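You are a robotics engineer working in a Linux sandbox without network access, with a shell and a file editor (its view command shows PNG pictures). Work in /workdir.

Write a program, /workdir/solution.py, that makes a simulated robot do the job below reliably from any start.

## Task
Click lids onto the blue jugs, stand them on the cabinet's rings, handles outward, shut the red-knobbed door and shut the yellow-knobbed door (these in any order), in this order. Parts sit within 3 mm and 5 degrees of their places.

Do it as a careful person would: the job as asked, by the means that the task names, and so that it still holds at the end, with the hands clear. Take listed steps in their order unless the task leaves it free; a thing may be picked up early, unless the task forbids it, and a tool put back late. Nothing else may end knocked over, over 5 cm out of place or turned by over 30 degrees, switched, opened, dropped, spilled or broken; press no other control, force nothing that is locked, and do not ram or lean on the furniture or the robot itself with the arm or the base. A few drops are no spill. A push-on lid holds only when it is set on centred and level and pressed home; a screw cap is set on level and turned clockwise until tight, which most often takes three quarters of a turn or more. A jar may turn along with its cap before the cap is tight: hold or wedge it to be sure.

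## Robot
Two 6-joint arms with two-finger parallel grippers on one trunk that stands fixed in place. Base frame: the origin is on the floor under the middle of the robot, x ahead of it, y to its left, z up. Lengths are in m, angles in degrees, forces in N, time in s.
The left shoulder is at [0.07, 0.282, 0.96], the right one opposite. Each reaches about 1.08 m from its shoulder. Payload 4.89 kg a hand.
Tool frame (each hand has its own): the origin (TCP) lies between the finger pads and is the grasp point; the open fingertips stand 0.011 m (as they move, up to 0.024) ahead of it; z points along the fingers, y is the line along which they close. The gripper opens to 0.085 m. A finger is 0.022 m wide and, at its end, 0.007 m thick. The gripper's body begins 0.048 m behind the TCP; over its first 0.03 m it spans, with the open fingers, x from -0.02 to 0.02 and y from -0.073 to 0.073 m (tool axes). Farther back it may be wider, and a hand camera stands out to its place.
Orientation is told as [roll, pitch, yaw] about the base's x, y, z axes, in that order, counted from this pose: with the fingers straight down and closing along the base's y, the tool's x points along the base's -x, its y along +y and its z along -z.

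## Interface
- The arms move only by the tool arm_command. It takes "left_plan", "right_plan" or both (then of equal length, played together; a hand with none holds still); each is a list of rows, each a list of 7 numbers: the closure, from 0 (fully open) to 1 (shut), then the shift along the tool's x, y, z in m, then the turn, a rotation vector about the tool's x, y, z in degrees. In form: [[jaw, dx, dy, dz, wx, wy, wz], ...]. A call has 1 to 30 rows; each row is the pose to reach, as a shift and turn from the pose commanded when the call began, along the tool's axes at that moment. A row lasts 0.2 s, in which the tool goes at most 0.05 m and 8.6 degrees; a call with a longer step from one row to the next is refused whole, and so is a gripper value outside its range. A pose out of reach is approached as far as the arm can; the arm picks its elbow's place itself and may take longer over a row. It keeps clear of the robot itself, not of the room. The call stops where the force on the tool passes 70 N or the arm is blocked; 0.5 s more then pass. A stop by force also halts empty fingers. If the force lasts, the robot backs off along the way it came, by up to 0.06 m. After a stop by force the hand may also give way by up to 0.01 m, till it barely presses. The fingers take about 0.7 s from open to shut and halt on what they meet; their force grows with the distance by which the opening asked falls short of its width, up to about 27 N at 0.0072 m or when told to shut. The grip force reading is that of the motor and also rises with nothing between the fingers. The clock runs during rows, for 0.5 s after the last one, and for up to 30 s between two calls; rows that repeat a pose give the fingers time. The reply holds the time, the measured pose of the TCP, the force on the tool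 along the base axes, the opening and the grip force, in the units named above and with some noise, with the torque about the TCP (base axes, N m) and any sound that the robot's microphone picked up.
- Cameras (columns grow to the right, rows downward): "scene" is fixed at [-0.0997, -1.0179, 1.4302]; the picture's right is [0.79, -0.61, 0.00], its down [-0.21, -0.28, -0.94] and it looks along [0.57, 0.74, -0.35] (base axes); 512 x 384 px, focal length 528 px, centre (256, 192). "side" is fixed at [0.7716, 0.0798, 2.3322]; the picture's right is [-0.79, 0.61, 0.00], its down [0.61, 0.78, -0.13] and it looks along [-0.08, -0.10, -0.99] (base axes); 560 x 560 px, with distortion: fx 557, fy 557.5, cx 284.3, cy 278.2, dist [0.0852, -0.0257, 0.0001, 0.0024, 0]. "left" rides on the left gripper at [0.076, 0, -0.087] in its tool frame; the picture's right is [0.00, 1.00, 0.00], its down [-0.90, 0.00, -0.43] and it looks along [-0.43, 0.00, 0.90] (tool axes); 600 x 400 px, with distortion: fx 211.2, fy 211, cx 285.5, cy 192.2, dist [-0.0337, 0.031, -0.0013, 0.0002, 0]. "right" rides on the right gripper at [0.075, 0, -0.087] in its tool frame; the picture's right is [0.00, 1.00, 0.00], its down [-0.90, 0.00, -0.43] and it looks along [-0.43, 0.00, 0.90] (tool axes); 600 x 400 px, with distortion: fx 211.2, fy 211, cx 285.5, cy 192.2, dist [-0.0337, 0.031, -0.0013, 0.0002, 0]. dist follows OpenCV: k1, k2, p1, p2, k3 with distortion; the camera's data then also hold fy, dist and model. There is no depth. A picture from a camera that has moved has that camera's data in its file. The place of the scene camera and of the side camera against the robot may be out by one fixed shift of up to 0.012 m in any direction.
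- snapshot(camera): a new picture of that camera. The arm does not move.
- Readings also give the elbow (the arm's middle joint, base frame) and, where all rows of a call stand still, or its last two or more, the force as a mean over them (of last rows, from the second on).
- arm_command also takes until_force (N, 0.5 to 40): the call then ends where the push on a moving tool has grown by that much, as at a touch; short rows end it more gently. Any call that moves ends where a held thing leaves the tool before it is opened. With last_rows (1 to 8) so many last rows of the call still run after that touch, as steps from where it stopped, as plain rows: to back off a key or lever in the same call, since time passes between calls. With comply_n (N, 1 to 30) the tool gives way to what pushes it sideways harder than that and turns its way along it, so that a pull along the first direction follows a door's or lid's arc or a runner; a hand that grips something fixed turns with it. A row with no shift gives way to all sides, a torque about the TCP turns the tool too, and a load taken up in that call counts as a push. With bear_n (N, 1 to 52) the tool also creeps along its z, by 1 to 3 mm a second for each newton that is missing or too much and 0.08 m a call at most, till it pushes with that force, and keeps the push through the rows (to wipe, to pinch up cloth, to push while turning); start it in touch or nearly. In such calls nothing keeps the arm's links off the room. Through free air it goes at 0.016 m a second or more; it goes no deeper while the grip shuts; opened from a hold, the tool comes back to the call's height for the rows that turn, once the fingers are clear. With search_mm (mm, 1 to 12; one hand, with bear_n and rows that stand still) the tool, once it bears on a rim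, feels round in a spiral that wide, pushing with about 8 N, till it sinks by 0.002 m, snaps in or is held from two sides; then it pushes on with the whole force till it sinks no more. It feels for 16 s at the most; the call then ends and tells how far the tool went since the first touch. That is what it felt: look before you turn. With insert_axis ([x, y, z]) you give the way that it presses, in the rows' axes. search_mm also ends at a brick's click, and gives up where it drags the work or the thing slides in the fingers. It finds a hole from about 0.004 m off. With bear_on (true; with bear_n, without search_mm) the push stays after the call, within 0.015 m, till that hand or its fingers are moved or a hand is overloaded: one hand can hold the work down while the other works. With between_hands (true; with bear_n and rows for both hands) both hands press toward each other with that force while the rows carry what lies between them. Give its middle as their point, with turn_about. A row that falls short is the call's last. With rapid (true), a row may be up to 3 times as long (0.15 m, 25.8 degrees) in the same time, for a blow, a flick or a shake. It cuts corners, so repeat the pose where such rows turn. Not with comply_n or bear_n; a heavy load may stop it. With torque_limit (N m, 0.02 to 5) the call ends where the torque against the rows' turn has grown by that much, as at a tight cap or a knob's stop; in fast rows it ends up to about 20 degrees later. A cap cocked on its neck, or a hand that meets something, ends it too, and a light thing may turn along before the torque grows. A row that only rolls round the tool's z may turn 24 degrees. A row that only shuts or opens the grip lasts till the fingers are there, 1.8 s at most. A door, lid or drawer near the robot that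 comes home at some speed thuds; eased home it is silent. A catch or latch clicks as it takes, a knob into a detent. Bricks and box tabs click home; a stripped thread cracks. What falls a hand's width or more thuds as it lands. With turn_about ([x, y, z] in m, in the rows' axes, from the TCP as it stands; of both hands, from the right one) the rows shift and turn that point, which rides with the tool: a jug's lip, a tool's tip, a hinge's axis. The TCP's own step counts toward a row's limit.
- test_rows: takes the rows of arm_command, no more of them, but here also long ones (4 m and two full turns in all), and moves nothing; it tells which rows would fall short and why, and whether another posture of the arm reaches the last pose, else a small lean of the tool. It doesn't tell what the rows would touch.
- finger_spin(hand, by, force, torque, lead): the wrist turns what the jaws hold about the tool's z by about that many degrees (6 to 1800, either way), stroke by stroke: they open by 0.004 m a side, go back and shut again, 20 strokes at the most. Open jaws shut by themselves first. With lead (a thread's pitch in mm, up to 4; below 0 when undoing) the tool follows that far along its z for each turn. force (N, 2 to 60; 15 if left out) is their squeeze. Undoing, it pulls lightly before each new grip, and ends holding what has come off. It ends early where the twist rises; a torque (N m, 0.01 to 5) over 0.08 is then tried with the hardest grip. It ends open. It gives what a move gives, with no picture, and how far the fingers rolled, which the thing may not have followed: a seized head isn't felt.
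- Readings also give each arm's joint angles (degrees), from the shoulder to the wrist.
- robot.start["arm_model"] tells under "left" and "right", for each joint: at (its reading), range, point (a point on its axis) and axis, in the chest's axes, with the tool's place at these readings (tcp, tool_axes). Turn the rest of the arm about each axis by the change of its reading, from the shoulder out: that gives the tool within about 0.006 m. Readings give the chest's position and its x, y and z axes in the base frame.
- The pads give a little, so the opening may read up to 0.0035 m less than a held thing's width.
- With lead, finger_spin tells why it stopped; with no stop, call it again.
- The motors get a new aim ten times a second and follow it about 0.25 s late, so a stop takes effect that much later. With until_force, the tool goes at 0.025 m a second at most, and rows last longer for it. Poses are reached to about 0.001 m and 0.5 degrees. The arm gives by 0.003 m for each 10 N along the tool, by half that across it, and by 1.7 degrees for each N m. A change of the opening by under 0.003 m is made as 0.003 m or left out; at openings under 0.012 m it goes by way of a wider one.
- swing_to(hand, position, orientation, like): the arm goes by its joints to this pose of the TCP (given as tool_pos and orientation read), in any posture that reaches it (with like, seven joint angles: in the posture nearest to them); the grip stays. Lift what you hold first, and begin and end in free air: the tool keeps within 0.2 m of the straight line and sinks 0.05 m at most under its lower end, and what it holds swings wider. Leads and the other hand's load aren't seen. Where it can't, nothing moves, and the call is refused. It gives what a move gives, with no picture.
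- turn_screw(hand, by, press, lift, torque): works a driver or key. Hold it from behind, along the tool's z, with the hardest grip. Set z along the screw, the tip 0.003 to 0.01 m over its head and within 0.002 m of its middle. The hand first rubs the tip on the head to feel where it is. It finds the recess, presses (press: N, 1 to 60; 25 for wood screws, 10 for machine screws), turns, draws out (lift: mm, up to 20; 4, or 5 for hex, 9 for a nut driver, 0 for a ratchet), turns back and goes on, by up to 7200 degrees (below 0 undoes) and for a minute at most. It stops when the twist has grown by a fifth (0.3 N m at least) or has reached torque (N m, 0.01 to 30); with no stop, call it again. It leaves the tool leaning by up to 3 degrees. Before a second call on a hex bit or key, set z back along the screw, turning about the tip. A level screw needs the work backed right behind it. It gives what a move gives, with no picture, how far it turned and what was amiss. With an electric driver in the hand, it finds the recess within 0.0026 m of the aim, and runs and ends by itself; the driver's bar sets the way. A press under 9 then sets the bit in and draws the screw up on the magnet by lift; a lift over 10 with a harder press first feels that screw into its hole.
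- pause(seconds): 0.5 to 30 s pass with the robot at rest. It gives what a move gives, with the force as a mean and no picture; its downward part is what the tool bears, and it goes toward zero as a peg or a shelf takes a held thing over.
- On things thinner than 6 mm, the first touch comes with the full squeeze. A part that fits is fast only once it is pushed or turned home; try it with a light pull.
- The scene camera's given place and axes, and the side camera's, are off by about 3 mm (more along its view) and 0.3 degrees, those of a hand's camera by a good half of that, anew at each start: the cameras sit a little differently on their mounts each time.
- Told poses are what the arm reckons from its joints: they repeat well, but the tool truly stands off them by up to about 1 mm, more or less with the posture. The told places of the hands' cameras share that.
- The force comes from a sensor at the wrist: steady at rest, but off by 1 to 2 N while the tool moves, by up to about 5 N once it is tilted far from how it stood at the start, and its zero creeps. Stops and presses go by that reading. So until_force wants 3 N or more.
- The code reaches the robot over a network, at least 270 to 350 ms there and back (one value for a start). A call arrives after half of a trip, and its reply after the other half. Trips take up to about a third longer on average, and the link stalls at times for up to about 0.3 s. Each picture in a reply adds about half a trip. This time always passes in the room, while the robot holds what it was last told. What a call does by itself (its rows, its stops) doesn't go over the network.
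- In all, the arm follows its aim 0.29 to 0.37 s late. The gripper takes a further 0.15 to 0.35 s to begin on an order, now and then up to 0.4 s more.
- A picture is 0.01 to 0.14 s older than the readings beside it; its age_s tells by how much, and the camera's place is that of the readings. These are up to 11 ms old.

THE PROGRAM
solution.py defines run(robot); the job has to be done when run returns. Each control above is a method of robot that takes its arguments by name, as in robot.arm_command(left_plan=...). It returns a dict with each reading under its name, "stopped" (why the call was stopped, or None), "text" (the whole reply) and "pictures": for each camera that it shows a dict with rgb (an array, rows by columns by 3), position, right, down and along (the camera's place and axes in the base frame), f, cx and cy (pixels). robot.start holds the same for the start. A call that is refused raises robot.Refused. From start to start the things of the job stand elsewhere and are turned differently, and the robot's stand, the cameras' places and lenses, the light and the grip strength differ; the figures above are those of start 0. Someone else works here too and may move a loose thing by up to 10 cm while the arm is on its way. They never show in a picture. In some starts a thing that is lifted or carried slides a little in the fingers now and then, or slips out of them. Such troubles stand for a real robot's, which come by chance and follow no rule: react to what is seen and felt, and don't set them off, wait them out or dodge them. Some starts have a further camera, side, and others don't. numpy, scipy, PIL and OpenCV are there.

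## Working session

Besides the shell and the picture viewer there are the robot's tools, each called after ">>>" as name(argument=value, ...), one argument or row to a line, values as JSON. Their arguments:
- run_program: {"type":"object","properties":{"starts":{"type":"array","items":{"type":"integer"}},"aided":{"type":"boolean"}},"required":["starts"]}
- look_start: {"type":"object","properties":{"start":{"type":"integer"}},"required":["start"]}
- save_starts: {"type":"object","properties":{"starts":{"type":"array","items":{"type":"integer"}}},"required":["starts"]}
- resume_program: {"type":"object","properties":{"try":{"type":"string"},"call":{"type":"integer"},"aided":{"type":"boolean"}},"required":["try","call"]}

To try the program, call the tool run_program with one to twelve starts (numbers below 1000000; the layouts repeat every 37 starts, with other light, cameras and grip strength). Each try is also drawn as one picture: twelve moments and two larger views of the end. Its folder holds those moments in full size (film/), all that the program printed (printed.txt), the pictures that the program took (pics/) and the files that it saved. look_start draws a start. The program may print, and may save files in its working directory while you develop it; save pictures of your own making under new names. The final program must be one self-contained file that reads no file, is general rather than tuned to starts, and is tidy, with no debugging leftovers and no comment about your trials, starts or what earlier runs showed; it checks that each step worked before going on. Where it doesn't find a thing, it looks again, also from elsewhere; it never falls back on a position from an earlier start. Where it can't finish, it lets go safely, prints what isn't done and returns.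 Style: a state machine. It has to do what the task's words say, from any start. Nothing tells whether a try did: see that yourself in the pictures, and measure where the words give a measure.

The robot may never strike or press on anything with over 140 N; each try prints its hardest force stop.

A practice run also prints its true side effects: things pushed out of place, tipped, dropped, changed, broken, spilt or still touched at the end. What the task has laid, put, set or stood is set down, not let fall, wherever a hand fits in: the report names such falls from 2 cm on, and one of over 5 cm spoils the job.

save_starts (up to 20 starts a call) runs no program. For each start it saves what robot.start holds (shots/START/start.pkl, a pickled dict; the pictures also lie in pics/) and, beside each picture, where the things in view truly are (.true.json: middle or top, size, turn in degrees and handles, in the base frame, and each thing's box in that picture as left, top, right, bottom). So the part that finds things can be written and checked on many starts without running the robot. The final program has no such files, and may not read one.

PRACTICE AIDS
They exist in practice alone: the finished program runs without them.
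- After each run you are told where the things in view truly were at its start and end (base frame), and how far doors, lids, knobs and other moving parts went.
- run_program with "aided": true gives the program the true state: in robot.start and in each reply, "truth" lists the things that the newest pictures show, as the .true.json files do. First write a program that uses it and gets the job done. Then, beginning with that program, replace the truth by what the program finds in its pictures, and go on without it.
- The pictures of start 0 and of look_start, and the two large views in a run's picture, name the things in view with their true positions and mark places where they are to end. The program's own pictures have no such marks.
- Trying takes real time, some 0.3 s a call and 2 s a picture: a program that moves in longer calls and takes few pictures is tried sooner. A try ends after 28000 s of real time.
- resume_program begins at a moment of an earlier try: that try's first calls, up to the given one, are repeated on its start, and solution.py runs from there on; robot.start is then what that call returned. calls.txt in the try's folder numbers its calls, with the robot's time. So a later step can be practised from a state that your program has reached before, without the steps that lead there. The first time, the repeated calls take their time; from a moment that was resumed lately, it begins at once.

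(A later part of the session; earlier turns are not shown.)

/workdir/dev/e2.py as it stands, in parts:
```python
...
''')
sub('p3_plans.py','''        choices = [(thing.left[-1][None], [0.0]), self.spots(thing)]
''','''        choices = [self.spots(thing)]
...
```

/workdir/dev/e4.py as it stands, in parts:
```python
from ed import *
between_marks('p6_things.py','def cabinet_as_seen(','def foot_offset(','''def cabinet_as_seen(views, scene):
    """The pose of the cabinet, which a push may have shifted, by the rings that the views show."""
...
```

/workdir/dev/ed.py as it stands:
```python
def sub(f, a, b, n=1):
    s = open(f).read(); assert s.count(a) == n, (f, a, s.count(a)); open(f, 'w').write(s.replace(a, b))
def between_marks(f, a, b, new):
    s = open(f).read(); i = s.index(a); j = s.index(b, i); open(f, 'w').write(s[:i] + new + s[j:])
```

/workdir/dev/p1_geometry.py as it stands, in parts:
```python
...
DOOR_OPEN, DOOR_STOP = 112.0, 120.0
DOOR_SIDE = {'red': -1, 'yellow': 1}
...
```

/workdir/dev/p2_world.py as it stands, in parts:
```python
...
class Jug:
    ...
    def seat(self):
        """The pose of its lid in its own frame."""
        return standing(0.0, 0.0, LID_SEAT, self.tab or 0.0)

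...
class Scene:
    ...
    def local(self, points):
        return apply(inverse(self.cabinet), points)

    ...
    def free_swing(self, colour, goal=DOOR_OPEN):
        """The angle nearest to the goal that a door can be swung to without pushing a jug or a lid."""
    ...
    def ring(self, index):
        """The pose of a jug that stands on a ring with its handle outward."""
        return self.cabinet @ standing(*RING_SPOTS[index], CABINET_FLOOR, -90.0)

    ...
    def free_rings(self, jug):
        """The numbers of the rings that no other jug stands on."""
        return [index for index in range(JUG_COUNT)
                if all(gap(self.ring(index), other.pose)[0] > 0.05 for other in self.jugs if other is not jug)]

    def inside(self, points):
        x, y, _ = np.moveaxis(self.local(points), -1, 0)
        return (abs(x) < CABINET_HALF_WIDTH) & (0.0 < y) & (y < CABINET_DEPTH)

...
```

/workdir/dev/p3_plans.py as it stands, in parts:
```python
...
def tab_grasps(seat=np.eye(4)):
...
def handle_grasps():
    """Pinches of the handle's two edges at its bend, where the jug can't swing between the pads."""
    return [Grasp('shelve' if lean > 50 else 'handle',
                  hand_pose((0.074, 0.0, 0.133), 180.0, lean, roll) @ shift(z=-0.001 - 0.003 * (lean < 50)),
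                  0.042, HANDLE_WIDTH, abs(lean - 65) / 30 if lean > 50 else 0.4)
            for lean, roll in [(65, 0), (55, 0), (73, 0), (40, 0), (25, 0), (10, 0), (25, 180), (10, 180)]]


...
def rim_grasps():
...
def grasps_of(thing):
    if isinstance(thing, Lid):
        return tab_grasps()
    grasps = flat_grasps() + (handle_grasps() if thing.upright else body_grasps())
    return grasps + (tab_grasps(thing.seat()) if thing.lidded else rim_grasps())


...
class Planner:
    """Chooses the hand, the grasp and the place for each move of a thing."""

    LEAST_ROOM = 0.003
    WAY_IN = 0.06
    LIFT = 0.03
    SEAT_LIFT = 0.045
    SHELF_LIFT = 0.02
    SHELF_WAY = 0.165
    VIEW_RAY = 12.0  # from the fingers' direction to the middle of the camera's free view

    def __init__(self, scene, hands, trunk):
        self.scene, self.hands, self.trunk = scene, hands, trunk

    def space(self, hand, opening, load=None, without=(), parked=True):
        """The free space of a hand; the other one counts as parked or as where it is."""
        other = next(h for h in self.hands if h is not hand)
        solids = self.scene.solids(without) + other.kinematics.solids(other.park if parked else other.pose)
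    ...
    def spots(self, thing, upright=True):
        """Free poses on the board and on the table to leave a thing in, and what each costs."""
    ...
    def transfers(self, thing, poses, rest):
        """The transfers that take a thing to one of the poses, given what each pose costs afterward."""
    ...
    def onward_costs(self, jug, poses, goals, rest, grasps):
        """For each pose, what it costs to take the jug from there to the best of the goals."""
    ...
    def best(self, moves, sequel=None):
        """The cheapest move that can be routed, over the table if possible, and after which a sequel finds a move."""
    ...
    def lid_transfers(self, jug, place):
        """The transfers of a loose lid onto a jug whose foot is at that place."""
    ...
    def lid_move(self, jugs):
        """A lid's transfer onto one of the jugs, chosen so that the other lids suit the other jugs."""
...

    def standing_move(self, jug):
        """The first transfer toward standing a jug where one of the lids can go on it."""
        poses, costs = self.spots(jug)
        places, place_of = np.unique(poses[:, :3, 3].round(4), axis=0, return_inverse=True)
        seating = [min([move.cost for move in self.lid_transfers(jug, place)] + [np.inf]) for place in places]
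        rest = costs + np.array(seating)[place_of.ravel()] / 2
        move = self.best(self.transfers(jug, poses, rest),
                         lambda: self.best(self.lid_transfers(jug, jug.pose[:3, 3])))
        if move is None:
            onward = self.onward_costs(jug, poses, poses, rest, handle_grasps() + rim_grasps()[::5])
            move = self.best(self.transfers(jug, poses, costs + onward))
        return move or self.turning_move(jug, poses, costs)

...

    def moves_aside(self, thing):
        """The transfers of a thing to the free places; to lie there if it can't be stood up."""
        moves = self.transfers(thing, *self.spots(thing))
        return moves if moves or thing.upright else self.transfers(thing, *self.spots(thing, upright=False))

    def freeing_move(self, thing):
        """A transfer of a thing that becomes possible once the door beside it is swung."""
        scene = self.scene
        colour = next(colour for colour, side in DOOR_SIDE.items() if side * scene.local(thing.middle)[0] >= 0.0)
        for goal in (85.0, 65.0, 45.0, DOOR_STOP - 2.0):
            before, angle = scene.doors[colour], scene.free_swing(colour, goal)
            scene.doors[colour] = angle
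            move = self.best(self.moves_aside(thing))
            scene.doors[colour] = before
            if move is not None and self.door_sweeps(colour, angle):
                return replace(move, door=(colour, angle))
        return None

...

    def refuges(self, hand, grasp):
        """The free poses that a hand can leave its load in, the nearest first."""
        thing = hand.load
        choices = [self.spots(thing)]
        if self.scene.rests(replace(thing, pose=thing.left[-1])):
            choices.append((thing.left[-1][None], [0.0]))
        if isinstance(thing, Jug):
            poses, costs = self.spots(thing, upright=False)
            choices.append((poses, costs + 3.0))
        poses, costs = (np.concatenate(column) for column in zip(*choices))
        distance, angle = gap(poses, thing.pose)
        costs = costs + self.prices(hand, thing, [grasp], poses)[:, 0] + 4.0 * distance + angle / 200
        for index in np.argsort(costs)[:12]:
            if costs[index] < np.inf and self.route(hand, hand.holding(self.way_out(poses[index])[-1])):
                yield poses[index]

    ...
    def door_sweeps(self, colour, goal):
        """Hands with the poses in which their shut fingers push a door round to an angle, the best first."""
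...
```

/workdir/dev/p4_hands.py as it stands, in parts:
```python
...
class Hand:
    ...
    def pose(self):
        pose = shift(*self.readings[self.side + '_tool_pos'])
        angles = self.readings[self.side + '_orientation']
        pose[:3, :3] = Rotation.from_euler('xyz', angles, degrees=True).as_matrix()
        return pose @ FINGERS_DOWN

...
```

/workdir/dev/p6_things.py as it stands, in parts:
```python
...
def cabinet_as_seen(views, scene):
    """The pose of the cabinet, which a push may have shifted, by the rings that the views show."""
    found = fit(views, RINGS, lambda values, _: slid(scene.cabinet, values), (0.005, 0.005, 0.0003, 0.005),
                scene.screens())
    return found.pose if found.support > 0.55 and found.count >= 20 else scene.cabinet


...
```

```bash
cd /workdir/dev; cat p5_vision.py; cat offplan.py synth.py lib.py truth.py ed.py; cat s0.txt s1.txt
```

```text
# ------------------------------------------------------------------------------------------ seeing


class View:
    """A picture of a hand camera, with the hand's state when it was taken."""

    def __init__(self, picture, hand):
        self.hand, self.tool = hand, hand.pose
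        self.told = camera_pose(picture)
        self.focal = np.array([picture['f'], picture.get('fy', picture['f'])])
        self.centre = np.array([picture['cx'], picture['cy']])
        self.distortion = picture.get('dist', np.zeros(5))
        self.free = self.past_gripper(picture['rgb'].shape[:2], hand.width)
        rgb = cv2.GaussianBlur(picture['rgb'].astype(np.float32), (0, 0), 0.7)
        red, green, blue = cv2.split(rgb / colour_cast(rgb[self.free > 0.0]))
        total = red + green + blue + 30.0
        self.blue = (green + blue - 2.0 * red) / total
        self.crisp = (green + blue - 2.0 * red) / cv2.GaussianBlur(total, (0, 0), 5.0)
        self.colours = {'red': (red - green) / total, 'yellow': (green - blue) / total}
        self.light = np.log(total)

    @property
    def camera(self):
        return self.told @ self.hand.mount

    def project(self, points):
        return self.pixels(apply(inverse(self.camera), points))

    def pixels(self, points):
        """Where points in the camera's frame lie in the picture."""
        x, y = np.clip(np.moveaxis(points[..., :2] / np.maximum(points[..., 2:], 1e-3), -1, 0), -2.0, 2.0)
        k1, k2, p1, p2, k3 = self.distortion
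        square = x * x + y * y
        radial = np.maximum(1.0 + square * (k1 + square * (k2 + square * k3)), 0.8)
        return self.centre + self.focal * np.stack([
            x * radial + 2.0 * p1 * x * y + p2 * (square + 2.0 * x * x),
            y * radial + 2.0 * p2 * x * y + p1 * (square + 2.0 * y * y)], -1)

    def past_gripper(self, size, opening):
        """1 where the picture shows the room, 0 where the gripper is in the way."""
        free = np.zeros(size, np.float32)
        free[3:-3, 3:-3] = 1.0
        for part in gripper_parts(opening):
            corners = self.pixels(apply(inverse(self.camera) @ self.tool, part))
            cv2.fillConvexPoly(free, cv2.convexHull(corners.round().astype(np.int32)), 0.0)
        return cv2.erode(free, np.ones((9, 9), np.uint8))

    @staticmethod
    def sample(image, pixels):
        return ndimage.map_coordinates(image, [pixels[..., 1], pixels[..., 0]], order=1)

    def sees(self, points, screens=()):
        """Which of the points are in the picture and hidden by neither the gripper nor the screens."""
        return (self.sample(self.free, self.project(points)) > 0.99) & ~hidden(self.camera[:3, 3], points, screens)

    def edges(self, pixels, normals, lines, reach):
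        """How far along each normal, within reach pixels, the blue ends or (lines) peaks, and how sharply."""
        steps = np.arange(-reach - 3.0, reach + 3.1, 0.5)
        profile = self.sample(self.blue if reach > 2.0 else self.crisp,
                              pixels[:, None] + steps[:, None] * normals[:, None])
        fall = np.where(lines[:, None], profile[:, 5:-5] - (profile[:, :-10] + profile[:, 10:]) / 2,
                        profile[:, 3:-7] - profile[:, 7:-3])
        steps = steps[5:-5]
        peaks = (fall[:, 1:-1] >= fall[:, :-2]) & (fall[:, 1:-1] > fall[:, 2:])
        merit = peaks * np.sqrt(np.maximum(fall[:, 1:-1], 0.0)) * np.exp(-0.5 * (steps[1:-1] / reach) ** 2)
        rows, best = np.arange(len(pixels)), merit.argmax(axis=1) + 1
        before, peak, after = (fall[rows, best + k] for k in (-1, 0, 1))
        fine = np.clip((after - before) / np.maximum(4.0 * peak - 2.0 * (before + after), 1e-9), -0.5, 0.5)
        return steps[best] + 0.5 * fine, peak * (merit.max(axis=1) > 0.0)


def colour_cast(colours):
    """The tint of the nearly grey ones among the colours."""
    tints = colours / (colours.mean(axis=1, keepdims=True) + 1.0)
    return np.median(tints[np.ptp(tints, axis=1) <= max(0.25, np.ptp(tints, axis=1).min())], axis=0) + 1e-6


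def camera_pose(picture):
    pose = np.eye(4)
    pose[:3] = np.transpose([picture[key] for key in ('right', 'down', 'along', 'position')])
    return pose


def gripper_parts(opening):
    """Convex point sets that cover what a hand's camera sees of its gripper."""
    half, tip = opening / 2, tip_reach(opening)
    elbow = np.interp(opening, [0.0, 0.045, FULL_OPENING], [0.056, 0.061, 0.063])
    sections = [(0.010, half, half + 0.0075, tip), (0.009, half, half + 0.012, tip - 0.027),
                (0.009, half, half + 0.027, tip - 0.05), (0.011, 0.0, elbow + 0.008, tip - 0.096)]
    rings = [[(x, y, z) for x in (-wide, wide) for y in (inner, outer)] for wide, inner, outer, z in sections]
    fingers = [np.array(a + b) * [1, side, 1] for a, b in zip(rings, rings[1:]) for side in (1, -1)]
    return fingers + [np.array(list(itertools.product((-0.02, 0.03), (-0.04, 0.04), (-0.048, -0.09))))]


def hidden(eye, points, screens):
    """Which of the points have one of the solids between them and the eye."""
    blocked = np.zeros(np.shape(points)[:-1], bool)
    for solid in screens:
        half = np.add(solid.half, [0.9 * solid.radius, 0.9 * solid.radius, 0.0])
        origin = apply(inverse(solid.pose), eye)
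        ray = apply(inverse(solid.pose), points) - origin + 1e-12
        near, far = (-half - origin) / ray, (half - origin) / ray
        enters, leaves = np.minimum(near, far).max(axis=-1), np.maximum(near, far).min(axis=-1)
        blocked |= (enters < leaves) & (leaves > 0.0) & (leaves < 1.0)
    return blocked


@dataclass
class Shape:
    """What a thing looks like: convex parts that give its silhouette, and closed thin lines."""
    parts: list
    lines: list = ()
    haze: float = 0.1  # by how many pixels the whole silhouette may look too wide or too narrow
    layered: bool = False  # whether a part shows its edge in front of the parts before it

    def outline(self, view, pose):
        """Points of the silhouette and the lines in the thing's frame, their outward normals in
        the picture, and which of them belong to lines."""
        seen = inverse(view.camera) @ pose
        hulls = []
        for part in self.parts:
            pixels = view.pixels(apply(seen, part))
            order = cv2.convexHull(pixels.astype(np.float32), returnPoints=False)[:, 0]
            hulls.append((part[order], pixels[order], outward(pixels[order], 0)))
        lines = [view.pixels(apply(seen, line)) for line in self.lines]
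        pieces = [(line, outward(pixels, 1), np.ones(len(line), bool)) for line, pixels in zip(self.lines, lines)]
        for k, (corners, pixels, normals) in enumerate(hulls):
            ends = np.cumsum(np.linalg.norm(np.roll(pixels, -1, 0) - pixels, axis=1) + 1e-9)
            along = np.arange(1.0, ends[-1], max(2.5, ends[-1] / 150))
            side = np.searchsorted(ends, along)
            left = ((ends[side] - along) / np.diff(ends, prepend=0.0)[side])[:, None]
            points = left * corners[side] + (1.0 - left) * np.roll(corners, -1, 0)[side]
            probes = view.pixels(apply(seen, points))
            clear = np.ones(len(points), bool)
            for _, other, other_normals in hulls[:0 if self.layered else k] + hulls[k + 1:]:
                for ahead in (0.5, 3.0):
                    beyond = (probes + ahead * normals[side]) @ other_normals.T - np.sum(other * other_normals, 1)
                    clear &= beyond.max(axis=1, initial=-1.0) > 0.0
            for line in lines:
                clear &= np.linalg.norm(probes[:, None] - line, axis=2).min(axis=1) > 3.0
            pieces.append((points[clear], normals[side][clear], np.zeros(clear.sum(), bool)))
        return [np.concatenate(piece) for piece in zip(*pieces)]


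def outward(corners, back):
    """The normals of a convex polygon's sides (back 0) or at its corners (back 1)."""
    normals = unit((np.roll(corners, -1, 0) - np.roll(corners, back, 0))[:, ::-1] * [1.0, -1.0])
    return normals * np.sign(np.sum(normals * (corners - corners.mean(axis=0))))


@dataclass
class Fit:
    pose: np.ndarray
    values: np.ndarray
    support: float  # the share of the outline in view that lies on an edge
    points: np.ndarray  # of the outline in view, in the thing's frame

    @property
    def count(self):
        return len(self.points)


# How many pixels from the outline the rounds of a fit look for edges.
WIDE, NEAR, NARROW = (8.0, 5.0, 3.0, 2.0, 2.0), (3.0, 2.0, 2.0), (2.0, 2.0, 2.0)


def fit(views, shape, pose_of, spread, screens=(), reaches=WIDE):
    """Finds the values, expected to lie within their spread, for which the shape at
    pose_of(values, view) has its outline on the edges in the views."""
    spread, values = np.array(spread), np.zeros(len(spread))
    for reach in reaches:
        rows = []
        for view in views:
            pose = pose_of(values, view)
            points, normals, lines = shape.outline(view, pose)
            seen = view.sees(apply(pose, points), screens)
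            if seen.sum() >= 5:
                points, normals, lines = points[seen], normals[seen], lines[seen]
                pixels = view.project(apply(pose, points))
                slopes = [100.0 * np.sum((view.project(apply(pose_of(values + step, view), points)) - pixels)
                                         * normals, 1) for step in np.diag(spread) / 100.0]
                rows.append((*view.edges(pixels, normals, lines, reach),
                             np.transpose([*slopes, shape.haze * ~lines]), points))
        if not rows:
            return Fit(pose_of(values, None), values, 0.0, np.zeros((0, 3)))
        offsets, strengths, slopes, points = (np.concatenate(column) for column in zip(*rows))
        misses = offsets
        for scale in np.linspace(reach, reach / 3.0, 6):
            weights = np.clip(strengths / 0.06, 0.0, 1.0) ** 2 / (1.0 + (misses / scale) ** 2) ** 2 * 2.0 / reach
            step = np.linalg.solve((slopes.T * weights) @ slopes + np.eye(len(values) + 1),
                                   (slopes.T * weights) @ offsets - np.r_[values / spread, 0.0])
            misses = offsets - slopes @ step
        values = values + step[:-1] * spread
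    on_edge = np.clip(strengths / 0.04, 0.0, 1.0) * np.exp(-0.5 * (misses / 0.9) ** 2)
    return Fit(pose_of(values, None), values, float(on_edge.mean()), points)


def slid(pose, values):
    """A pose after a shift in x, y, z and a turn (rad) about the upright through its origin."""
    return shift(*pose[:3, 3] + values[:3]) @ nudge([0, 0, 0, 0, 0, values[3]]) @ shift(*-pose[:3, 3]) @ pose


RINGS = Shape([], [circle(RING_RADIUS, CABINET_FLOOR) + (x, y, 0.0) for x, y in RING_SPOTS])


def ring_filter(radius, step, width):
    """Weights that respond to a thin circle on a grid."""
    reach = int((radius + 4 * width) / step)
    across = (np.hypot(*np.mgrid[-reach:reach + 1, -reach:reach + 1]) * step - radius) / width
    on, beside = np.exp(-across ** 2 / 2), np.exp(-(abs(across) - 2.5) ** 2 / 2)
    return on / on.sum() - beside / beside.sum()


def find_cabinet(views):
    """The cabinet's pose, from the row of rings on its floor; None if the views don't show it."""
    step, corner = 0.004, np.array([0.35, -0.65])
    grid = corner + np.moveaxis(np.mgrid[:230, :325], 0, -1) * step
    lines = [cv2.morphologyEx(view.blue, cv2.MORPH_TOPHAT, np.ones((7, 7))).clip(0.0, 0.12) * view.free
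             for view in views]
    headings = np.arange(0.0, 180.0, 1.0)
    row = np.stack([np.cos(np.radians(headings)), np.sin(np.radians(headings))]) * RING_SPOTS[2, 0] / step
    guesses = []
    for height in np.arange(0.55, 0.9, 0.01):
        points = np.dstack([grid, np.full(grid.shape[:2], height)])
        votes = sum(view.sample(line, view.project(points)) for view, line in zip(views, lines))
        votes = cv2.filter2D(votes, -1, ring_filter(RING_RADIUS, step, step))
        peaks = np.argwhere(votes == ndimage.maximum_filter(votes, 9))
        for peak in peaks[np.argsort(-votes[tuple(peaks.T)])[:8]]:
            three = np.array([ndimage.map_coordinates(votes, peak[:, None] + k * row, order=1) for k in (-1, 0, 1)])
            merit = three.min(axis=0) + three.mean(axis=0)
            pose = standing(*corner + peak * step, height, headings[merit.argmax()])
            if pose[:2, 1] @ pose[:2, 3] < 0.0:
                pose = pose @ turn(Z, 180.0)
            guesses.append((merit.max(), pose @ shift(0.0, -RING_SPOTS[1, 1], -CABINET_FLOOR)))
    fits = [fit(views, RINGS, lambda values, _, pose=pose: slid(pose, values), (0.01, 0.01, 0.01, 0.03),
                Scene(pose).walls(), NEAR)
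            for _, pose in sorted(guesses, key=lambda guess: -guess[0])[:4]]
    best = max(fits, key=lambda found: found.support * found.count)
    return best.pose if best.support > 0.5 and best.count > 100 else None


def calibrate(views, scene, hands):
    """Fits the cabinet's pose and how each camera sits on its mount to views of the rings."""
    def pose_of(values, view):
        pose = slid(scene.cabinet, values)
        if view is None:
            return pose
        first = 4 + 6 * hands.index(view.hand)
        return view.camera @ inverse(view.camera @ nudge(values[first:first + 6])) @ pose

    found = fit(views, RINGS, pose_of, [0.01, 0.01, 0.01, 0.03] + ([0.0008] * 3 + [0.0013] * 3) * len(hands),
                scene.screens(), (5.0, 3.0, 2.0, 2.0))
    scene.cabinet = found.pose
    for hand, values in zip(hands, found.values[4:].reshape(-1, 6)):
        hand.mount = hand.mount @ nudge(values)
    return found
from lib import *
import sys,time
class H:
    def __init__(s,side,st):
        s.side=side; s.kinematics=Kinematics(st['arm_model'][side],shift(*st['chest position'])); sg=1 if side=='left' else -1
        s.park=s.pose=hand_pose(s.kinematics.base+[0.36,0.14*sg,0.24],sg*15)
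def desc(S,m):
    if m is None: return 'NONE'
    t=m.target; l=S.local(t[:3,3]); tool=m.thing.pose@m.grasp.tool
    if m.onto is not None: return '%s-LID%.0f'%(m.hand.side[0],180-tilt_of(tool))
    if S.inside(t[:3,3]): return '%s-RING%.0f'%(m.hand.side[0],180-tilt_of(tool))
    return '%s-%s%s%.0f>%.0f(%.2f,%.2f%s)'%(m.hand.side[0],'L'*isinstance(m.thing,Lid),m.grasp.kind,180-tilt_of(tool),180-tilt_of(t@m.grasp.tool),l[0],l[1],'' if tilt_of(t)<30 else ',lie')
def setup(n):
    s,T=load(n); S=truth_scene(T); hands=[H('left',s),H('right',s)]
    return S,Planner(S,hands,trunk_solids(shift(*s['chest position']),[h.kinematics for h in hands]))
def simulate(S,P):
    out=[]
    for it in range(16):
        if all(j.placed for j in S.jugs): return out,True
        m=P.next_move() or (out.append('CLEAR') or P.clearing_move()); out.append(desc(S,m))
        if m is None: break
        if m.door: out.append('DOOR %s %.0f'%m.door)
        if (S.doors.update({m.door[0]:m.door[1]}) if m.door else 0) or P.overhang(m)>0.01: out[-1]+='!EDGE'
        if m.door: S.doors[m.door[0]]=112.0
        if m.onto is not None:
            S.lids.remove(m.thing); m.onto.tab=heading_of((inverse(m.onto.pose)@m.target)[:3,0]); m.onto.clicked=True
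        else:
            m.thing.left.append(m.thing.pose)
            if isinstance(m.thing,Jug): m.thing.placed=bool(S.inside(m.target[:3,3]))
            m.thing.pose=m.target
    return out,False
if __name__=='__main__':
  for n in map(int,sys.argv[1:]):
    S,P=setup(n); t=time.time(); out,ok=simulate(S,P)
    print(n,'OK' if ok else 'FAIL',len(out),'%.0fs'%(time.time()-t),*out,flush=True)
from offplan import *
def free(S,t,m=0.003):
    sp=moved(t.pose,t.spheres())
    return clearance_of(sp[None,:,:3],sp[:,3],[s for s in S.solids() if not s.support])[0]>m
def make(k):
    rng=np.random.default_rng(1000+k); S,P=setup(int(rng.integers(37))); S.jugs=[]; S.lids=[]; C=S.cabinet
    base=P.hands[1].kinematics.base
    for side in ((-1,-1,1) if rng.random()<0.85 else (-1,1,1)):
        while True:
            y=rng.uniform(-0.16,0.13)
            if rng.random()<(0.15 if side<0 else 0.15):
                if side>0 and np.linalg.norm((apply(C,(0.44,y,0))-base)[:2])>1.03: continue
                j=Jug(C@lying(side*rng.uniform(0.53,0.556),y+rng.uniform(-0.03,0.06),-0.012,90-90*side+rng.uniform(-14,14),rng.choice(['left','right','on handle'],p=[0.46,0.46,0.08])))
            else:
                j=Jug(C@standing(side*rng.uniform(0.26,0.438),y,0,rng.uniform(-180,180)))
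                if side>0 and np.linalg.norm((j.middle-base)[:2])>1.03: continue
            if free(S,j): S.jugs.append(j); break
    for x in (-0.125,0,0.125):
        while True:
            r=rng.random()
            p=(x,-0.115) if r<0.5 else (x+rng.uniform(-0.015,0.015),rng.uniform(-0.162,-0.056)) if r<0.94 else (rng.choice([-1,-1,1])*rng.uniform(0.26,0.3),rng.uniform(0.0,0.125))
            l=Lid(C@standing(*p,0,rng.uniform(-180,180)))
            if free(S,l,0.001): S.lids.append(l); break
    return S,P
def show(S): return ' '.join('%s(%.2f,%.2f)'%('L' if isinstance(t,Lid) else 'J' if t.upright else 'ly',*S.local(t.middle)[:2]) for t in S.jugs+[l for l in S.lids if abs(S.local(l.middle)[0])>0.2])
if __name__=='__main__':
    for k in (range(*map(int,sys.argv[2:5])) if sys.argv[1]=='r' else map(int,sys.argv[1:])):
        S,P=make(k); d=show(S); t=time.time(); out,ok=simulate(S,P)
        print(k,'OK' if ok else 'FAIL',len(out),'%.0fs'%(time.time()-t),'C(%.2f,%.2f,%.0f)'%(*S.cabinet[:2,3],heading_of(S.cabinet[:3,0])),d,'|',*out,flush=True)
import glob
exec(''.join(open(f).read() for f in sorted(glob.glob('/workdir/dev/p[0-9]_*.py')))+open('/workdir/dev/truth.py').read())
from common import *
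def truth_jug(t):
    c=np.array(t['centre']); hp=np.array(t['handles'][0])
    if t['tilt']<30:
        h=t['yaw']-90; a=c-0.0178*turn(Z,h)[:3,0]
        return standing(a[0],a[1],round(c[2]-0.0735,4)-0.0005,h)
    best=None
    for side in LYING_WAYS:
        for h in t['yaw']-90+np.arange(-20,20,0.5):
            P=lying(0,0,0.71,h,side); cc=apply(P,[0.0178,0,0.0735]); hh=apply(P,[0.0805,0,0.093])
            e=np.linalg.norm(((hh-cc)-(hp-c)))+0.001*max(0,abs(wrap(h-(t['yaw']-90)))-15)
            if best is None or e<best[0]: best=(e,shift(*(c-cc)[:2])@P,side,h,cc[2],hh[2])
    return best[1]
def truth_scene(T):
    D={t['name']:t for t in T}
    r=np.array(D['red-knobbed door']['pivot']);y=np.array(D['yellow-knobbed door']['pivot'])
    S=Scene(standing(*((r+y)/2),round(heading_of(y-r))))
    S.doors={'red':D['red-knobbed door']['now'],'yellow':D['yellow-knobbed door']['now']}
    S.jugs=[Jug(truth_jug(t)) for t in T if t['name']=='small blue jug']
    S.lids=[Lid(standing(*t['centre'][:2],t['centre'][2]-0.023,t['yaw']+90)) for t in T if t['name']=='blue lid']
    return S
def sub(f, a, b, n=1):
    s = open(f).read(); assert s.count(a) == n, (f, a, s.count(a)); open(f, 'w').write(s.replace(a, b))
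def between_marks(f, a, b, new):
    s = open(f).read(); i = s.index(a); j = s.index(b, i); open(f, 'w').write(s[:i] + new + s[j:])
0 OK 8 23s C(0.74,0.02,-45) J(-0.35,-0.02) J(-0.29,0.07) J(0.30,0.03) | r-LID0 r-LID15 r-LID15 l-tab0>0(0.00,-0.08) r-RING65 r-tab15>15(0.37,-0.12) r-RING55 r-RING65
2 OK 10 34s C(0.78,-0.02,-45) J(-0.32,0.06) ly(-0.55,-0.10) J(0.39,-0.12) | r-LID0 r-LID15 l-flat30>105(-0.37,-0.12) r-LID0 l-tab0>0(-0.11,-0.09) r-RING65 l-tab0>0(-0.37,-0.06) r-RING65 r-tab28>28(0.00,-0.09) r-RING65
4 OK 11 113s C(0.79,-0.06,-90) J(-0.37,-0.12) J(-0.39,0.13) ly(0.53,-0.01) | r-LID15 l-LID15 r-flat41>41(0.55,-0.07,lie) r-flat26>75(-0.00,-0.08) l-LID0 r-tab0>0(-0.00,-0.08) l-RING65 l-tab0>0(-0.11,-0.09) r-RING65 l-tab0>0(-0.37,0.08) l-RING65
6 OK 11 285s C(0.78,0.05,-45) J(-0.40,-0.07) ly(-0.54,0.12) J(0.41,-0.12) | r-LID0 r-rim15>15(0.37,-0.12) r-LID15 l-rim80>0(-0.37,0.08) r-LID15 l-tab0>0(-0.11,-0.08) r-RING65 r-tab28>28(0.00,-0.08) r-RING65 l-tab0>0(-0.37,-0.06) r-RING65
8 OK 11 168s C(0.81,0.02,-45) J(-0.44,-0.10) J(-0.34,-0.04) J(0.31,-0.04) | r-LID0 r-LID28 l-handle40>40(-0.49,-0.12) r-LID0 r-tab40>40(0.00,-0.08) l-tab0>0(0.00,-0.08) r-RING65 l-tab0>0(-0.11,-0.08) r-RING65 l-tab0>0(-0.11,-0.08) r-RING65
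10 OK 11 177s C(0.78,0.05,-45) J(-0.41,0.11) J(-0.27,-0.04) J(0.43,-0.13) | r-LID15 l-rim0>0(-0.37,0.08) r-LID15 r-rim15>15(0.37,-0.06) r-LID15 l-tab15>15(0.00,-0.08) r-RING65 l-tab0>0(-0.37,0.08) r-RING65 r-tab28>28(0.11,-0.08) r-RING65
12 OK 11 383s C(0.74,0.02,-45) J(-0.35,-0.09) ly(-0.56,0.04) J(0.42,-0.06) | r-LID0 r-rim15>15(0.37,-0.06) r-LID15 l-rim75>30(-0.49,0.08) r-LID15 l-tab0>0(-0.11,-0.08) r-RING65 r-tab15>15(0.00,-0.08) r-RING65 l-tab0>0(-0.37,0.08) r-RING65
14 OK 8 271s C(0.78,-0.02,-45) J(-0.35,0.10) J(-0.44,-0.01) J(0.34,-0.03) | r-LID15 r-LID28 r-shelve65>65(-0.11,-0.09) r-LID0 r-RING65 r-tab40>40(0.11,-0.09) r-RING65 r-RING65
16 OK 11 398s C(0.79,-0.07,-90) J(-0.33,-0.06) J(-0.38,0.11) ly(0.55,-0.04) | l-LID15 l-LID0 r-body44>44(0.56,-0.16,lie) r-rim63>30(0.37,-0.06) r-LID0 l-tab0>0(-0.00,-0.08) l-RING65 r-tab0>0(-0.00,-0.08) r-RING65 l-tab0>0(-0.30,0.08) l-RING65
18 OK 9 131s C(0.74,0.02,-45) J(-0.35,0.09) J(-0.35,-0.08) J(0.27,0.07) | r-LID15 r-LID0 r-LID28 r-tab28>28(0.37,-0.12) l-tab0>0(-0.11,-0.08) r-RING65 l-tab0>0(-0.37,0.08) r-RING65 r-RING65
20 OK 9 97s C(0.74,0.09,-45) J(-0.39,-0.02) J(-0.27,0.09) J(0.39,0.02) | r-LID0 r-LID28 r-LID28 l-tab15>15(-0.00,-0.09) r-RING65 l-tab0>0(-0.11,-0.09) r-RING65 r-tab28>28(-0.00,-0.09) r-RING65
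22 OK 10 164s C(0.79,-0.07,-90) J(-0.35,0.01) J(0.28,0.07) J(0.41,-0.05) | r-LID15 l-LID15 r-handle25>25(0.37,-0.06) r-LID15 r-tab0>0(-0.00,-0.08) r-RING65 l-tab0>0(-0.30,0.08) l-RING65 r-tab0>0(0.37,-0.06) r-RING65
24 OK 10 130s C(0.78,0.05,-45) J(-0.37,-0.05) J(-0.38,0.10) J(0.36,-0.01) | r-LID0 r-LID28 l-LID15 r-tab28>28(0.00,-0.08) l-tab0>0(0.00,-0.08) r-RING65 l-tab0>0(-0.11,-0.08) r-RING65 l-tab0>0(-0.11,-0.08) r-RING65
26 OK 10 91s C(0.78,-0.02,-45) ly(-0.54,-0.09) J(-0.40,0.04) J(0.33,0.04) | r-LID0 r-LID28 l-rim90>30(-0.49,-0.12) r-LID0 r-tab28>28(0.00,-0.09) r-RING73 l-tab0>0(-0.37,0.08) r-RING65 l-tab0>0(-0.11,-0.09) r-RING65
1 OK 9 22s C(0.74,0.02,-45) ly(-0.53,0.01) J(-0.35,0.06) J(0.40,-0.08) | r-LID0 r-LID15 l-rim80>0(-0.49,0.01) r-LID0 r-RING65 r-tab15>15(0.37,-0.06) r-RING65 l-tab0>0(-0.37,0.08) r-RING65
3 FAIL 16 1353s C(0.74,0.02,-45) J(-0.39,-0.02) ly(-0.55,-0.05) J(0.41,-0.00) L(-0.29,0.01) | r-LID0 r-LID28 l-rim75>75(-0.56,-0.04,lie) l-rim86>86(-0.55,0.06,lie) l-rim74>74(-0.57,0.03,lie) l-rim74>74(-0.50,0.03,lie) l-rim74>74(-0.48,0.06,lie) l-rim80>80(-0.48,0.10,lie) l-rim88>88(-0.55,0.10,lie) l-rim88>88(-0.45,0.08,lie) l-rim86>86(-0.48,-0.02,lie) l-rim86>86(-0.50,-0.11,lie) l-rim74>74(-0.53,-0.13,lie) l-rim74>74(-0.53,-0.07,lie) l-rim74>74(-0.58,-0.06,lie) l-rim74>74(-0.62,-0.07,lie)
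5 OK 9 199s C(0.78,-0.09,-45) J(-0.41,-0.08) J(0.39,-0.11) J(0.35,0.07) L(-0.28,0.07) | l-LID0 r-LID15 r-LID40 r-tab40>40(0.11,-0.08) r-RING65 r-tab28>28(0.11,-0.08) r-RING65 l-tab0>0(-0.37,-0.06) r-RING65
7 OK 10 209s C(0.74,0.09,-45) J(-0.36,0.03) ly(-0.53,0.07) J(0.40,-0.10) | r-LID15 r-LID15 l-rim86>0(-0.37,-0.13) r-LID0 l-tab0>0(-0.00,-0.09) r-RING65 l-tab0>0(-0.11,-0.09) r-RING65 r-tab28>28(0.11,-0.09) r-RING65
9 OK 11 236s C(0.79,-0.06,-90) J(-0.41,-0.15) J(-0.27,0.00) ly(0.55,0.10) | l-LID15 l-LID15 r-flat41>41(0.52,0.01,lie) r-flat35>60(0.49,-0.06) r-LID28 l-tab15>15(-0.11,-0.09) r-RING65 l-tab0>0(-0.11,-0.09) r-RING65 r-handle10>10(0.11,-0.08) l-RING65
11 OK 10 119s C(0.74,0.02,-45) ly(-0.53,-0.09) J(-0.27,0.13) J(0.26,-0.02) | l-LID15 r-LID28 l-body86>68(-0.37,-0.06) r-LID0 r-tab28>28(0.00,-0.08) r-RING65 l-tab15>15(-0.11,-0.08) r-RING65 l-tab0>0(-0.11,-0.08) r-RING65
13 OK 10 159s C(0.74,0.02,-45) J(-0.39,0.04) ly(-0.56,0.02) J(0.30,0.11) | r-LID0 r-rim30>30(0.37,-0.06) r-LID15 l-flat26>75(-0.56,0.01) r-LID15 r-tab15>15(0.11,-0.08) r-RING65 r-RING65 l-tab0>0(-0.37,0.08) r-RING65
15 OK 10 95s C(0.78,0.05,-45) ly(-0.53,0.01) J(-0.31,-0.07) J(0.40,-0.09) | r-LID15 r-LID15 l-rim86>0(-0.49,0.01) r-LID15 l-tab15>15(-0.11,-0.08) r-RING65 r-tab28>28(0.00,-0.08) r-RING65 r-tab15>15(-0.37,-0.06) r-RING65
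17 OK 8 93s C(0.74,-0.13,-45) J(-0.27,0.12) J(-0.32,0.02) J(0.40,-0.07) | r-LID0 r-LID0 r-LID15 l-tab0>0(-0.11,-0.09) r-RING65 r-RING65 r-tab15>15(0.37,-0.06) r-RING65
19 OK 12 185s C(0.71,-0.02,-45) J(-0.30,-0.02) ly(-0.54,-0.07) ly(0.55,-0.10) | r-LID0 l-flat24>90(-0.49,-0.06) r-LID15 r-body21>21(0.46,-0.06,lie) r-body66>68(0.49,-0.13) r-LID28 r-tab0>0(-0.11,-0.08) r-RING65 l-tab0>0(-0.37,0.08) r-RING65 r-tab15>15(0.11,-0.08) r-RING65
21 OK 9 66s C(0.71,-0.09,-45) ly(-0.53,0.18) J(-0.40,-0.03) J(0.35,-0.03) | r-LID0 r-LID0 l-rim86>0(-0.30,0.08) r-LID0 r-tab0>0(-0.11,-0.08) r-RING65 r-RING65 l-tab0>0(-0.11,-0.08) r-RING65
23 OK 9 24s C(0.74,0.02,-45) J(-0.41,0.10) J(0.38,-0.13) J(0.33,0.06) | r-LID0 r-LID15 r-LID28 r-handle25>25(0.11,-0.08) r-RING65 r-tab0>0(0.37,-0.12) r-RING65 l-tab0>0(-0.37,0.08) r-RING65
25 OK 10 31s C(0.74,0.02,-45) ly(-0.55,0.08) J(-0.39,-0.02) J(0.41,-0.14) | r-LID0 r-handle10>10(0.37,-0.06) r-LID15 l-rim86>0(-0.49,0.08) r-LID15 r-RING65 l-tab0>0(-0.30,0.01) r-RING65 l-tab0>0(-0.37,0.08) r-RING65
27 OK 10 23s C(0.78,-0.02,-45) ly(-0.55,0.06) J(-0.35,-0.15) J(0.30,-0.01) | r-LID15 r-LID15 l-rim86>0(-0.49,0.01) r-LID0 r-flat60>60(0.00,-0.09) r-RING65 l-tab0>0(-0.11,-0.09) r-RING65 l-tab0>0(0.00,-0.09) r-RING65
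29 OK 10 28s C(0.78,0.05,-45) J(-0.41,-0.00) J(-0.30,0.06) J(0.42,-0.16) | r-LID0 r-LID15 r-rim15>15(0.00,-0.08) r-LID0 l-tab0>0(0.00,-0.08) r-RING65 l-tab0>0(-0.11,-0.08) r-RING65 l-tab0>0(-0.11,-0.08) r-RING65
```

```bash
cd /workdir/dev; cat > e5.py <<'EOF'
from ed import *
sub('p6_things.py', "found.support > 0.55 and found.count >= 20", "found.support > 0.4 and found.count >= 20")
between_marks('p3_plans.py', "    def standing_move(self, jug):", "    def moves_aside(self, thing):", '''    def standing_moves(self, jug):
        """Tries for the first transfer toward standing a jug where one of the lids can go on it."""
        poses, costs = self.spots(jug)
        places, place_of = np.unique(poses[:, :3, 3].round(4), axis=0, return_inverse=True)
        seating = [min([move.cost for move in self.lid_transfers(jug, place)] + [np.inf]) for place in places]
        rest = costs + np.array(seating)[place_of.ravel()] / 2
        yield self.best(self.transfers(jug, poses, rest), lambda: self.best(self.lid_transfers(jug, jug.pose[:3, 3])))
        yield from self.detours(jug, poses, costs, rest)

    def shelving_moves(self, jug):
        """Tries for the first transfer toward standing a jug on one of the free rings."""
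        rings = self.scene.free_rings(jug)
        goals = np.reshape([self.scene.ring(index) for index in rings], (-1, 4, 4))
        goal_costs = np.array([0.5 * (index == 1) for index in rings])

        def direct():
            return self.best([move for move in self.transfers(jug, goals, goal_costs) if move.grasp.kind == 'shelve'])

        move = direct()
        if move is not None:
            yield move
        poses, costs = self.spots(jug)
        shelving = [grasp for grasp in handle_grasps() if grasp.kind == 'shelve']
        rest = costs + self.onward_costs(jug, poses, goals, goal_costs, shelving)
        yield self.best(self.transfers(jug, poses, rest), direct)
        yield from self.detours(jug, poses, costs, rest)

    def detours(self, jug, poses, costs, rest):
        """Tries for a transfer after which a jug can go on to the poses: standing elsewhere, or lying otherwise."""
        if not np.isfinite(rest).any() or len(jug.left) > self.MOST_TRANSFERS:
            return
        tops = tab_grasps(jug.seat()) if jug.lidded else rim_grasps()[::5]
        onward = self.onward_costs(jug, poses, poses, rest, handle_grasps() + tops)
        yield self.best(self.transfers(jug, poses, costs + onward))
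        if not jug.upright:
            beds, bed_costs = self.spots(jug, upright=False)
            onward = self.onward_costs(jug, beds, poses, costs, [g for g in grasps_of(jug) if g.tool[2, 2] < 0.1])
            yield self.best(self.transfers(jug, beds, bed_costs + onward))

''')
between_marks('p3_plans.py', "    def freeing_move(self, thing):", "    def refuges(self, hand, grasp):", '''    def freeing_moves(self, thing, neighbours):
        """Tries for a transfer that frees a hemmed-in thing: of a neighbour, or of itself once a door is swung."""
        scene = self.scene
        for other in neighbours:
            if np.linalg.norm(other.middle - thing.middle) < 0.25:
                yield self.best(self.moves_aside(other), lambda: self.best(self.moves_aside(thing)))
        colour = next(colour for colour, side in DOOR_SIDE.items() if side * scene.local(thing.middle)[0] >= 0.0)
        for goal in (85.0, 65.0, 45.0, DOOR_STOP - 2.0):
            before, angle = scene.doors[colour], scene.free_swing(colour, goal)
            scene.doors[colour] = angle
            move = self.best(self.moves_aside(thing))
            scene.doors[colour] = before
            if move is not None and self.door_sweeps(colour, angle):
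                yield replace(move, door=(colour, angle))

    def clearing_move(self):
        """A transfer that frees a hemmed-in thing, else one that takes a loose thing to a roomier place."""
        things = self.scene.lids + [jug for jug in self.scene.jugs if not jug.placed]
        moves = list(filter(None, (self.best(self.moves_aside(thing)) for thing in things)))
        free = [move.thing for move in moves]
        freeing = (move for thing in things if thing not in free for move in self.freeing_moves(thing, free))
        return next(filter(None, freeing), None) or min(
            moves, key=lambda move: move.cost + len(move.thing.left), default=None)

    def next_move(self):
        """The next transfer of the job, lids first and detours last; None if there is none that can be done."""
        scene = self.scene
        loose = sorted((jug for jug in scene.jugs if not jug.placed),
                       key=lambda jug: (not jug.upright, not scene.inside(jug.middle), abs(scene.local(jug.middle)[0])))
        bare = [jug for jug in loose if not jug.lidded]
        if bare and scene.lids:
            tries = [iter([self.lid_move(bare)]), *map(self.standing_moves, bare)]
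        else:
            tries = [self.shelving_moves(jug) for jug in loose if jug.clicked]
        return next(filter(None, (next(moves, None) for _ in range(3) for moves in tries)), None)

''')
sub('p3_plans.py', "    VIEW_RAY = 12.0", "    MOST_TRANSFERS = 5  # of one jug, after which its detours are given up\n    VIEW_RAY = 12.0")
EOF
python e5.py; export OMP_NUM_THREADS=1; (timeout 550 python synth.py 3 > o1.txt 2>&1 &) ; timeout 550 python offplan.py 0 32 11 > o2.txt 2>&1; cat o1.txt o2.txt
```

```text
3 OK 12 34s C(0.74,0.02,-45) J(-0.39,-0.02) ly(-0.55,-0.05) J(0.41,-0.00) L(-0.29,0.01) | r-LID0 r-LID28 CLEAR l-tab0>0(-0.49,0.08) l-rim75>30(-0.49,-0.12) l-LID0 r-tab28>28(0.11,-0.08) r-RING65 l-tab0>0(-0.37,0.08) r-RING65 l-tab0>0(-0.11,-0.08) r-RING65
0 OK 9 34s r-LID0 l-LID15 r-flat30>105(0.37,-0.13) r-LID15 l-tab0>0(-0.00,-0.09) r-RING65 r-RING55 r-tab15>15(0.11,-0.09) r-RING65
32 OK 9 27s r-LID0 l-rim86>0(-0.37,-0.06) l-LID0 l-rim67>15(0.11,-0.08) r-LID0 r-tab0>0(-0.00,-0.08) l-RING65 l-RING65 r-RING65
11 OK 10 28s r-LID0 r-LID15 l-rim86>0(-0.37,0.08) r-LID0 r-tab15>15(0.37,-0.06) r-RING65 l-tab0>0(-0.11,-0.09) r-RING65 l-tab0>0(-0.11,-0.09) r-RING65
```

```bash
cd /workdir/dev; cat rlib.py pics.py summ.py; ls ../runs | tail -30; tail -40 ../runs/025_start222/log.txt | cut -c1-220
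```

```text
from vlib import *
import glob
class RH:
    def __init__(s,side): s.side=side
def load_run(run):
    D=pickle.load(open(f'/workdir/runs/{run}/dump.pkl','rb'))
    F=sorted([f for f in glob.glob(f'/workdir/runs/{run}/pics/*.png') if '/000_' not in f],key=lambda f:int(f.split('/')[-1].split('_')[0]))
    if len(F)!=len(D): print('pics',len(F),'records',len(D))
    for d,f in zip(D,F): d['file']=f; assert d['side'] in f
    return {d['n']:d for d in D}
def rgb_of(run,d):
    return cv2.imread(d['file'])[...,::-1].copy()
def view_of(run,d,mount=None):
    h=RH(d['side']); h.pose=d['tool']; h.width=d['width']; h.mount=d['mount'] if mount is None else mount
    p=dict(d['pic']); p['rgb']=rgb_of(run,d); v=View(p,h); v.rgb=p['rgb']; v.truth=d['truth']; v.d=d; v.n=d['n']; return v
def scene_of(d):
    S=Scene(d['cabinet'],dict(d['doors'])); thing=None
    for t in d['things']:
        o=Lid(t['pose']) if t['kind']=='Lid' else Jug(t['pose'],t['tab'],t['clicked'])
        (S.lids if t['kind']=='Lid' else S.jugs).append(o)
        if t['id']==d['thing']: thing=o
    return S,thing
from rlib import *
run=sys.argv[1]; D=load_run(run); ims=[]
for n in map(int,sys.argv[2].split(',')):
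    d=D[n]; im=bright(rgb_of(run,d)).copy(); cv2.putText(im,f"{n} {d['state']}",(5,18),0,0.6,(255,255,0),1)
    if len(sys.argv)>3:
        v=view_of(run,d); S,th=scene_of(d)
        for t in S.jugs+S.lids:
            if (inverse(v.camera)@t.pose)[2,3]>0.03:
                p,_,_=shape_of(t).outline(v,t.pose); w=apply(t.pose,p); dots(im,v.project(w)[v.sees(w,S.screens((t,)))][::2])
    ims.append(im)
montage(ims,3 if len(ims)>4 else 2)
from rlib import *
import re
np.set_printoptions(precision=1, suppress=True, linewidth=200)
for run in sorted(sum([glob.glob('/workdir/runs/'+a+'*') for a in sys.argv[1:]],[])):
    if not os.path.exists(run+'/log.txt'): print(run,'no log'); continue
    L=open(run+'/log.txt').read().splitlines(); name=run.split('/')[-1]
    pecks=sum(bool(re.match(r'\s+feel left 2\d',l)) for l in L); sup=[float(m.group(1)) for l in L if (m:=re.search(r'(?:held #\d+ \w+ sup |/)(0\.\d\d) cnt',l))]
    slips=[l.split()[1] for l in L if l.strip().startswith('held') and (m:=re.search(r'moved \[(.*?)\] ([\d.]+)deg',l)) and (np.linalg.norm(np.fromstring(m.group(1),sep=' '))>3.5)]
    print(name,L[-1],'pecks',pecks,'minsup',sorted(sup)[:2],'slips',len(slips),open(run+'/printed.txt').read()[-300:].replace('\n',' | '))
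    for k,l in enumerate(L):
        if 'CRASH' in l or 'TIME CAP' in l or ('stop=' in l and 'touch' not in l and 'stop=None' not in l) or 'thud' in l: print('   ',l.strip()[:200])
    D=pickle.load(open(run+'/dump.pkl','rb')); I=[d for d in D if d['state']=='inspect' and d['truth']]
    if I:
        T=[t for d in D for t in d['truth'] or []]; P={t['name'][0]:np.array(t['pivot']) for t in T if 'knobbed' in t['name']}
        cab=[t for t in T if t['name']=='jug cabinet']; C=standing(*(P['r']+P['y'])/2,round(heading_of(P['y']-P['r'])))
        if cab: C[:2,3]=(C[:2,3]+np.array(cab[0]['centre'][:2])-0.0785*C[:2,1])/2
        out=[]
        for t in I[-1]['truth']:
            if t['name']=='small blue jug':
                l=apply(inverse(C),truth_jug(t)[:3,3])[:2]; e=min(l-RING_SPOTS,key=np.linalg.norm)*1000; out.append('%s %.0fdeg'%(e,wrap(t['yaw']-heading_of(C[:3,0]))))
        print('    final',' '.join(out))
022_start216
022_start218
022_start219
022_start221
023_start185
024_start185
025_start222
025_start223
025_start225
025_start228
025_start230
025_start233
025_start238
025_start239
025_start248
025_start252
025_start254
025_start257
026_start300
026_start301
026_start302
026_start303
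026_start304
026_start305
026_start306
026_start307
026_start308
026_start309
026_start310
026_start311
 carry #320 t=1024 real=2424 
    held #322 Jug sup 0.50 cnt 158 w 0.0056 Fz 4.6 moved [-0.7 -0.7  0.2] 0.5deg err [2.6 0.1 1. ] [ 2.3 -0.6 -0.1] dyaw 0 tilt 86/86
 set_down #322 t=1027 real=2429 
      #326 r stop='touch' F=[0.8 3.5 6.1] w=0.0056 [] 
    feel left 11.5
    lowered to 5.0
    locate #329 Jug n1 sup 0.61/0.61 cnt 175 moved [3.  2.1 1.9] 1.0deg err [ 4.4  0.4 -0.7] [ 4.   0.2 -0.6] dyaw -0 tilt 86/86
 choose #329 t=1040 real=2441 
APPROACH #329 t=1040 real=2477 right Jug rim 62>63 (0.67,-0.00)>(0.61,-0.02) lie c5.1
    locate #331 Jug n1 sup 0.69/0.69 cnt 246 moved [-3.6 -0.3 -2.5] 0.5deg err [ 0.9  0.3 -2.5] [ 0.5  0.4 -2.1] dyaw -2 tilt 86/85
    locate #334 Jug n2 sup 0.63/0.76 cnt 123 moved [-0.1 -0.5 -0.3] 0.8deg err [ 0.9  0.5 -2.2] [ 0.8  0.6 -1.9] dyaw -3 tilt 86/85
 take #335 t=1072 real=2497 
    locate #337 Jug n1 sup 0.80/0.80 cnt 180 moved [1.  1.2 1.3] 0.6deg err [ 1.9  1.5 -1.6] [ 1.9  1.5 -1.5] dyaw -2 tilt 86/85
    held #340 Jug sup 0.72 cnt 161 w 0.0065 Fz 3.1 moved [0.8 1.8 1.6] 1.0deg err [ 1.4  1.9 -1.7] [ 1.4  2.7 -1.5] dyaw -1 tilt 85/84
 carry #340 t=1081 real=2507 
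    held #342 Jug sup 0.73 cnt 159 w 0.0065 Fz 3.2 moved [-0.5 -1.5 -0.4] 0.6deg err [ 1.9  0.5 -1.5] [ 1.5  1.1 -1.2] dyaw -2 tilt 87/86
 set_down #342 t=1084 real=2511 
      #344 r stop='touch' F=[0.3 3.3 5. ] w=0.0065 [] 
    feel left 9.0
    lowered to 2.0
    locate #347 Jug n1 sup 0.76/0.75 cnt 122 moved [1.  1.1 0.8] 0.9deg err [ 2.   0.  -1.5] [ 2.4  0.7 -1.7] dyaw -1 tilt 86/85
 choose #347 t=1094 real=2521 
APPROACH #347 t=1094 real=2561 right Jug rim 62>63 (0.61,-0.02)>(0.59,0.06) lie c5.2
    locate #349 Jug n1 sup 0.66/0.67 cnt 257 moved [-0.4 -0.2 -2.2] 0.8deg err [ 1.2 -0.9 -3.3] [ 1.  -0.1 -3. ] dyaw -1 tilt 86/85
    locate #351 Jug n2 sup 0.60/0.78 cnt 121 moved [-0.7 -0.5  0.8] 1.4deg err [ 1.  -0.3 -2.3] [ 1.5  0.2 -2.9] dyaw -3 tilt 86/85
 take #352 t=1121 real=2575 
    locate #354 Jug n1 sup 0.80/0.80 cnt 177 moved [0.8 0.4 1.5] 0.9deg err [ 1.8  0.1 -1.4] [ 2.7  0.9 -1.5] dyaw -2 tilt 86/85
    held #357 Jug sup 0.73 cnt 160 w 0.0065 Fz 2.7 moved [0.2 0.9 0.8] 0.8deg err [ 2.3  1.3 -1.3] [ 2.3  2.1 -1.3] dyaw -2 tilt 85/84
 carry #357 t=1129 real=2583 
    held #359 Jug sup 0.71 cnt 155 w 0.0065 Fz 4.0 moved [ 0.  -1.3 -0.7] 0.5deg err [ 1.7  1.3 -2.4] [ 1.6  2.2 -1.8] dyaw -2 tilt 87/86
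 set_down #359 t=1132 real=2588 
      #361 r stop='touch' F=[0.6 3.6 5.2] w=0.0065 [] 
    feel left 8.9
    lowered to 2.1
    locate #364 Jug n1 sup 0.71/0.71 cnt 120 moved [ 1.  -0.5  1. ] 0.6deg err [ 2.2  1.4 -1.5] [ 1.7  2.  -1.8] dyaw -1 tilt 86/86
 choose #364 t=1142 real=2597 
APPROACH #364 t=1142 real=2622 right Jug rim 74>74 (0.59,0.06)>(0.67,-0.05) lie c5.5
TIME CAP
 finish #364 t=1142 real=2622 
END {'move': 14, 'trouble': 1, 'refuge': 0, 'seat': 1} real=2631
```

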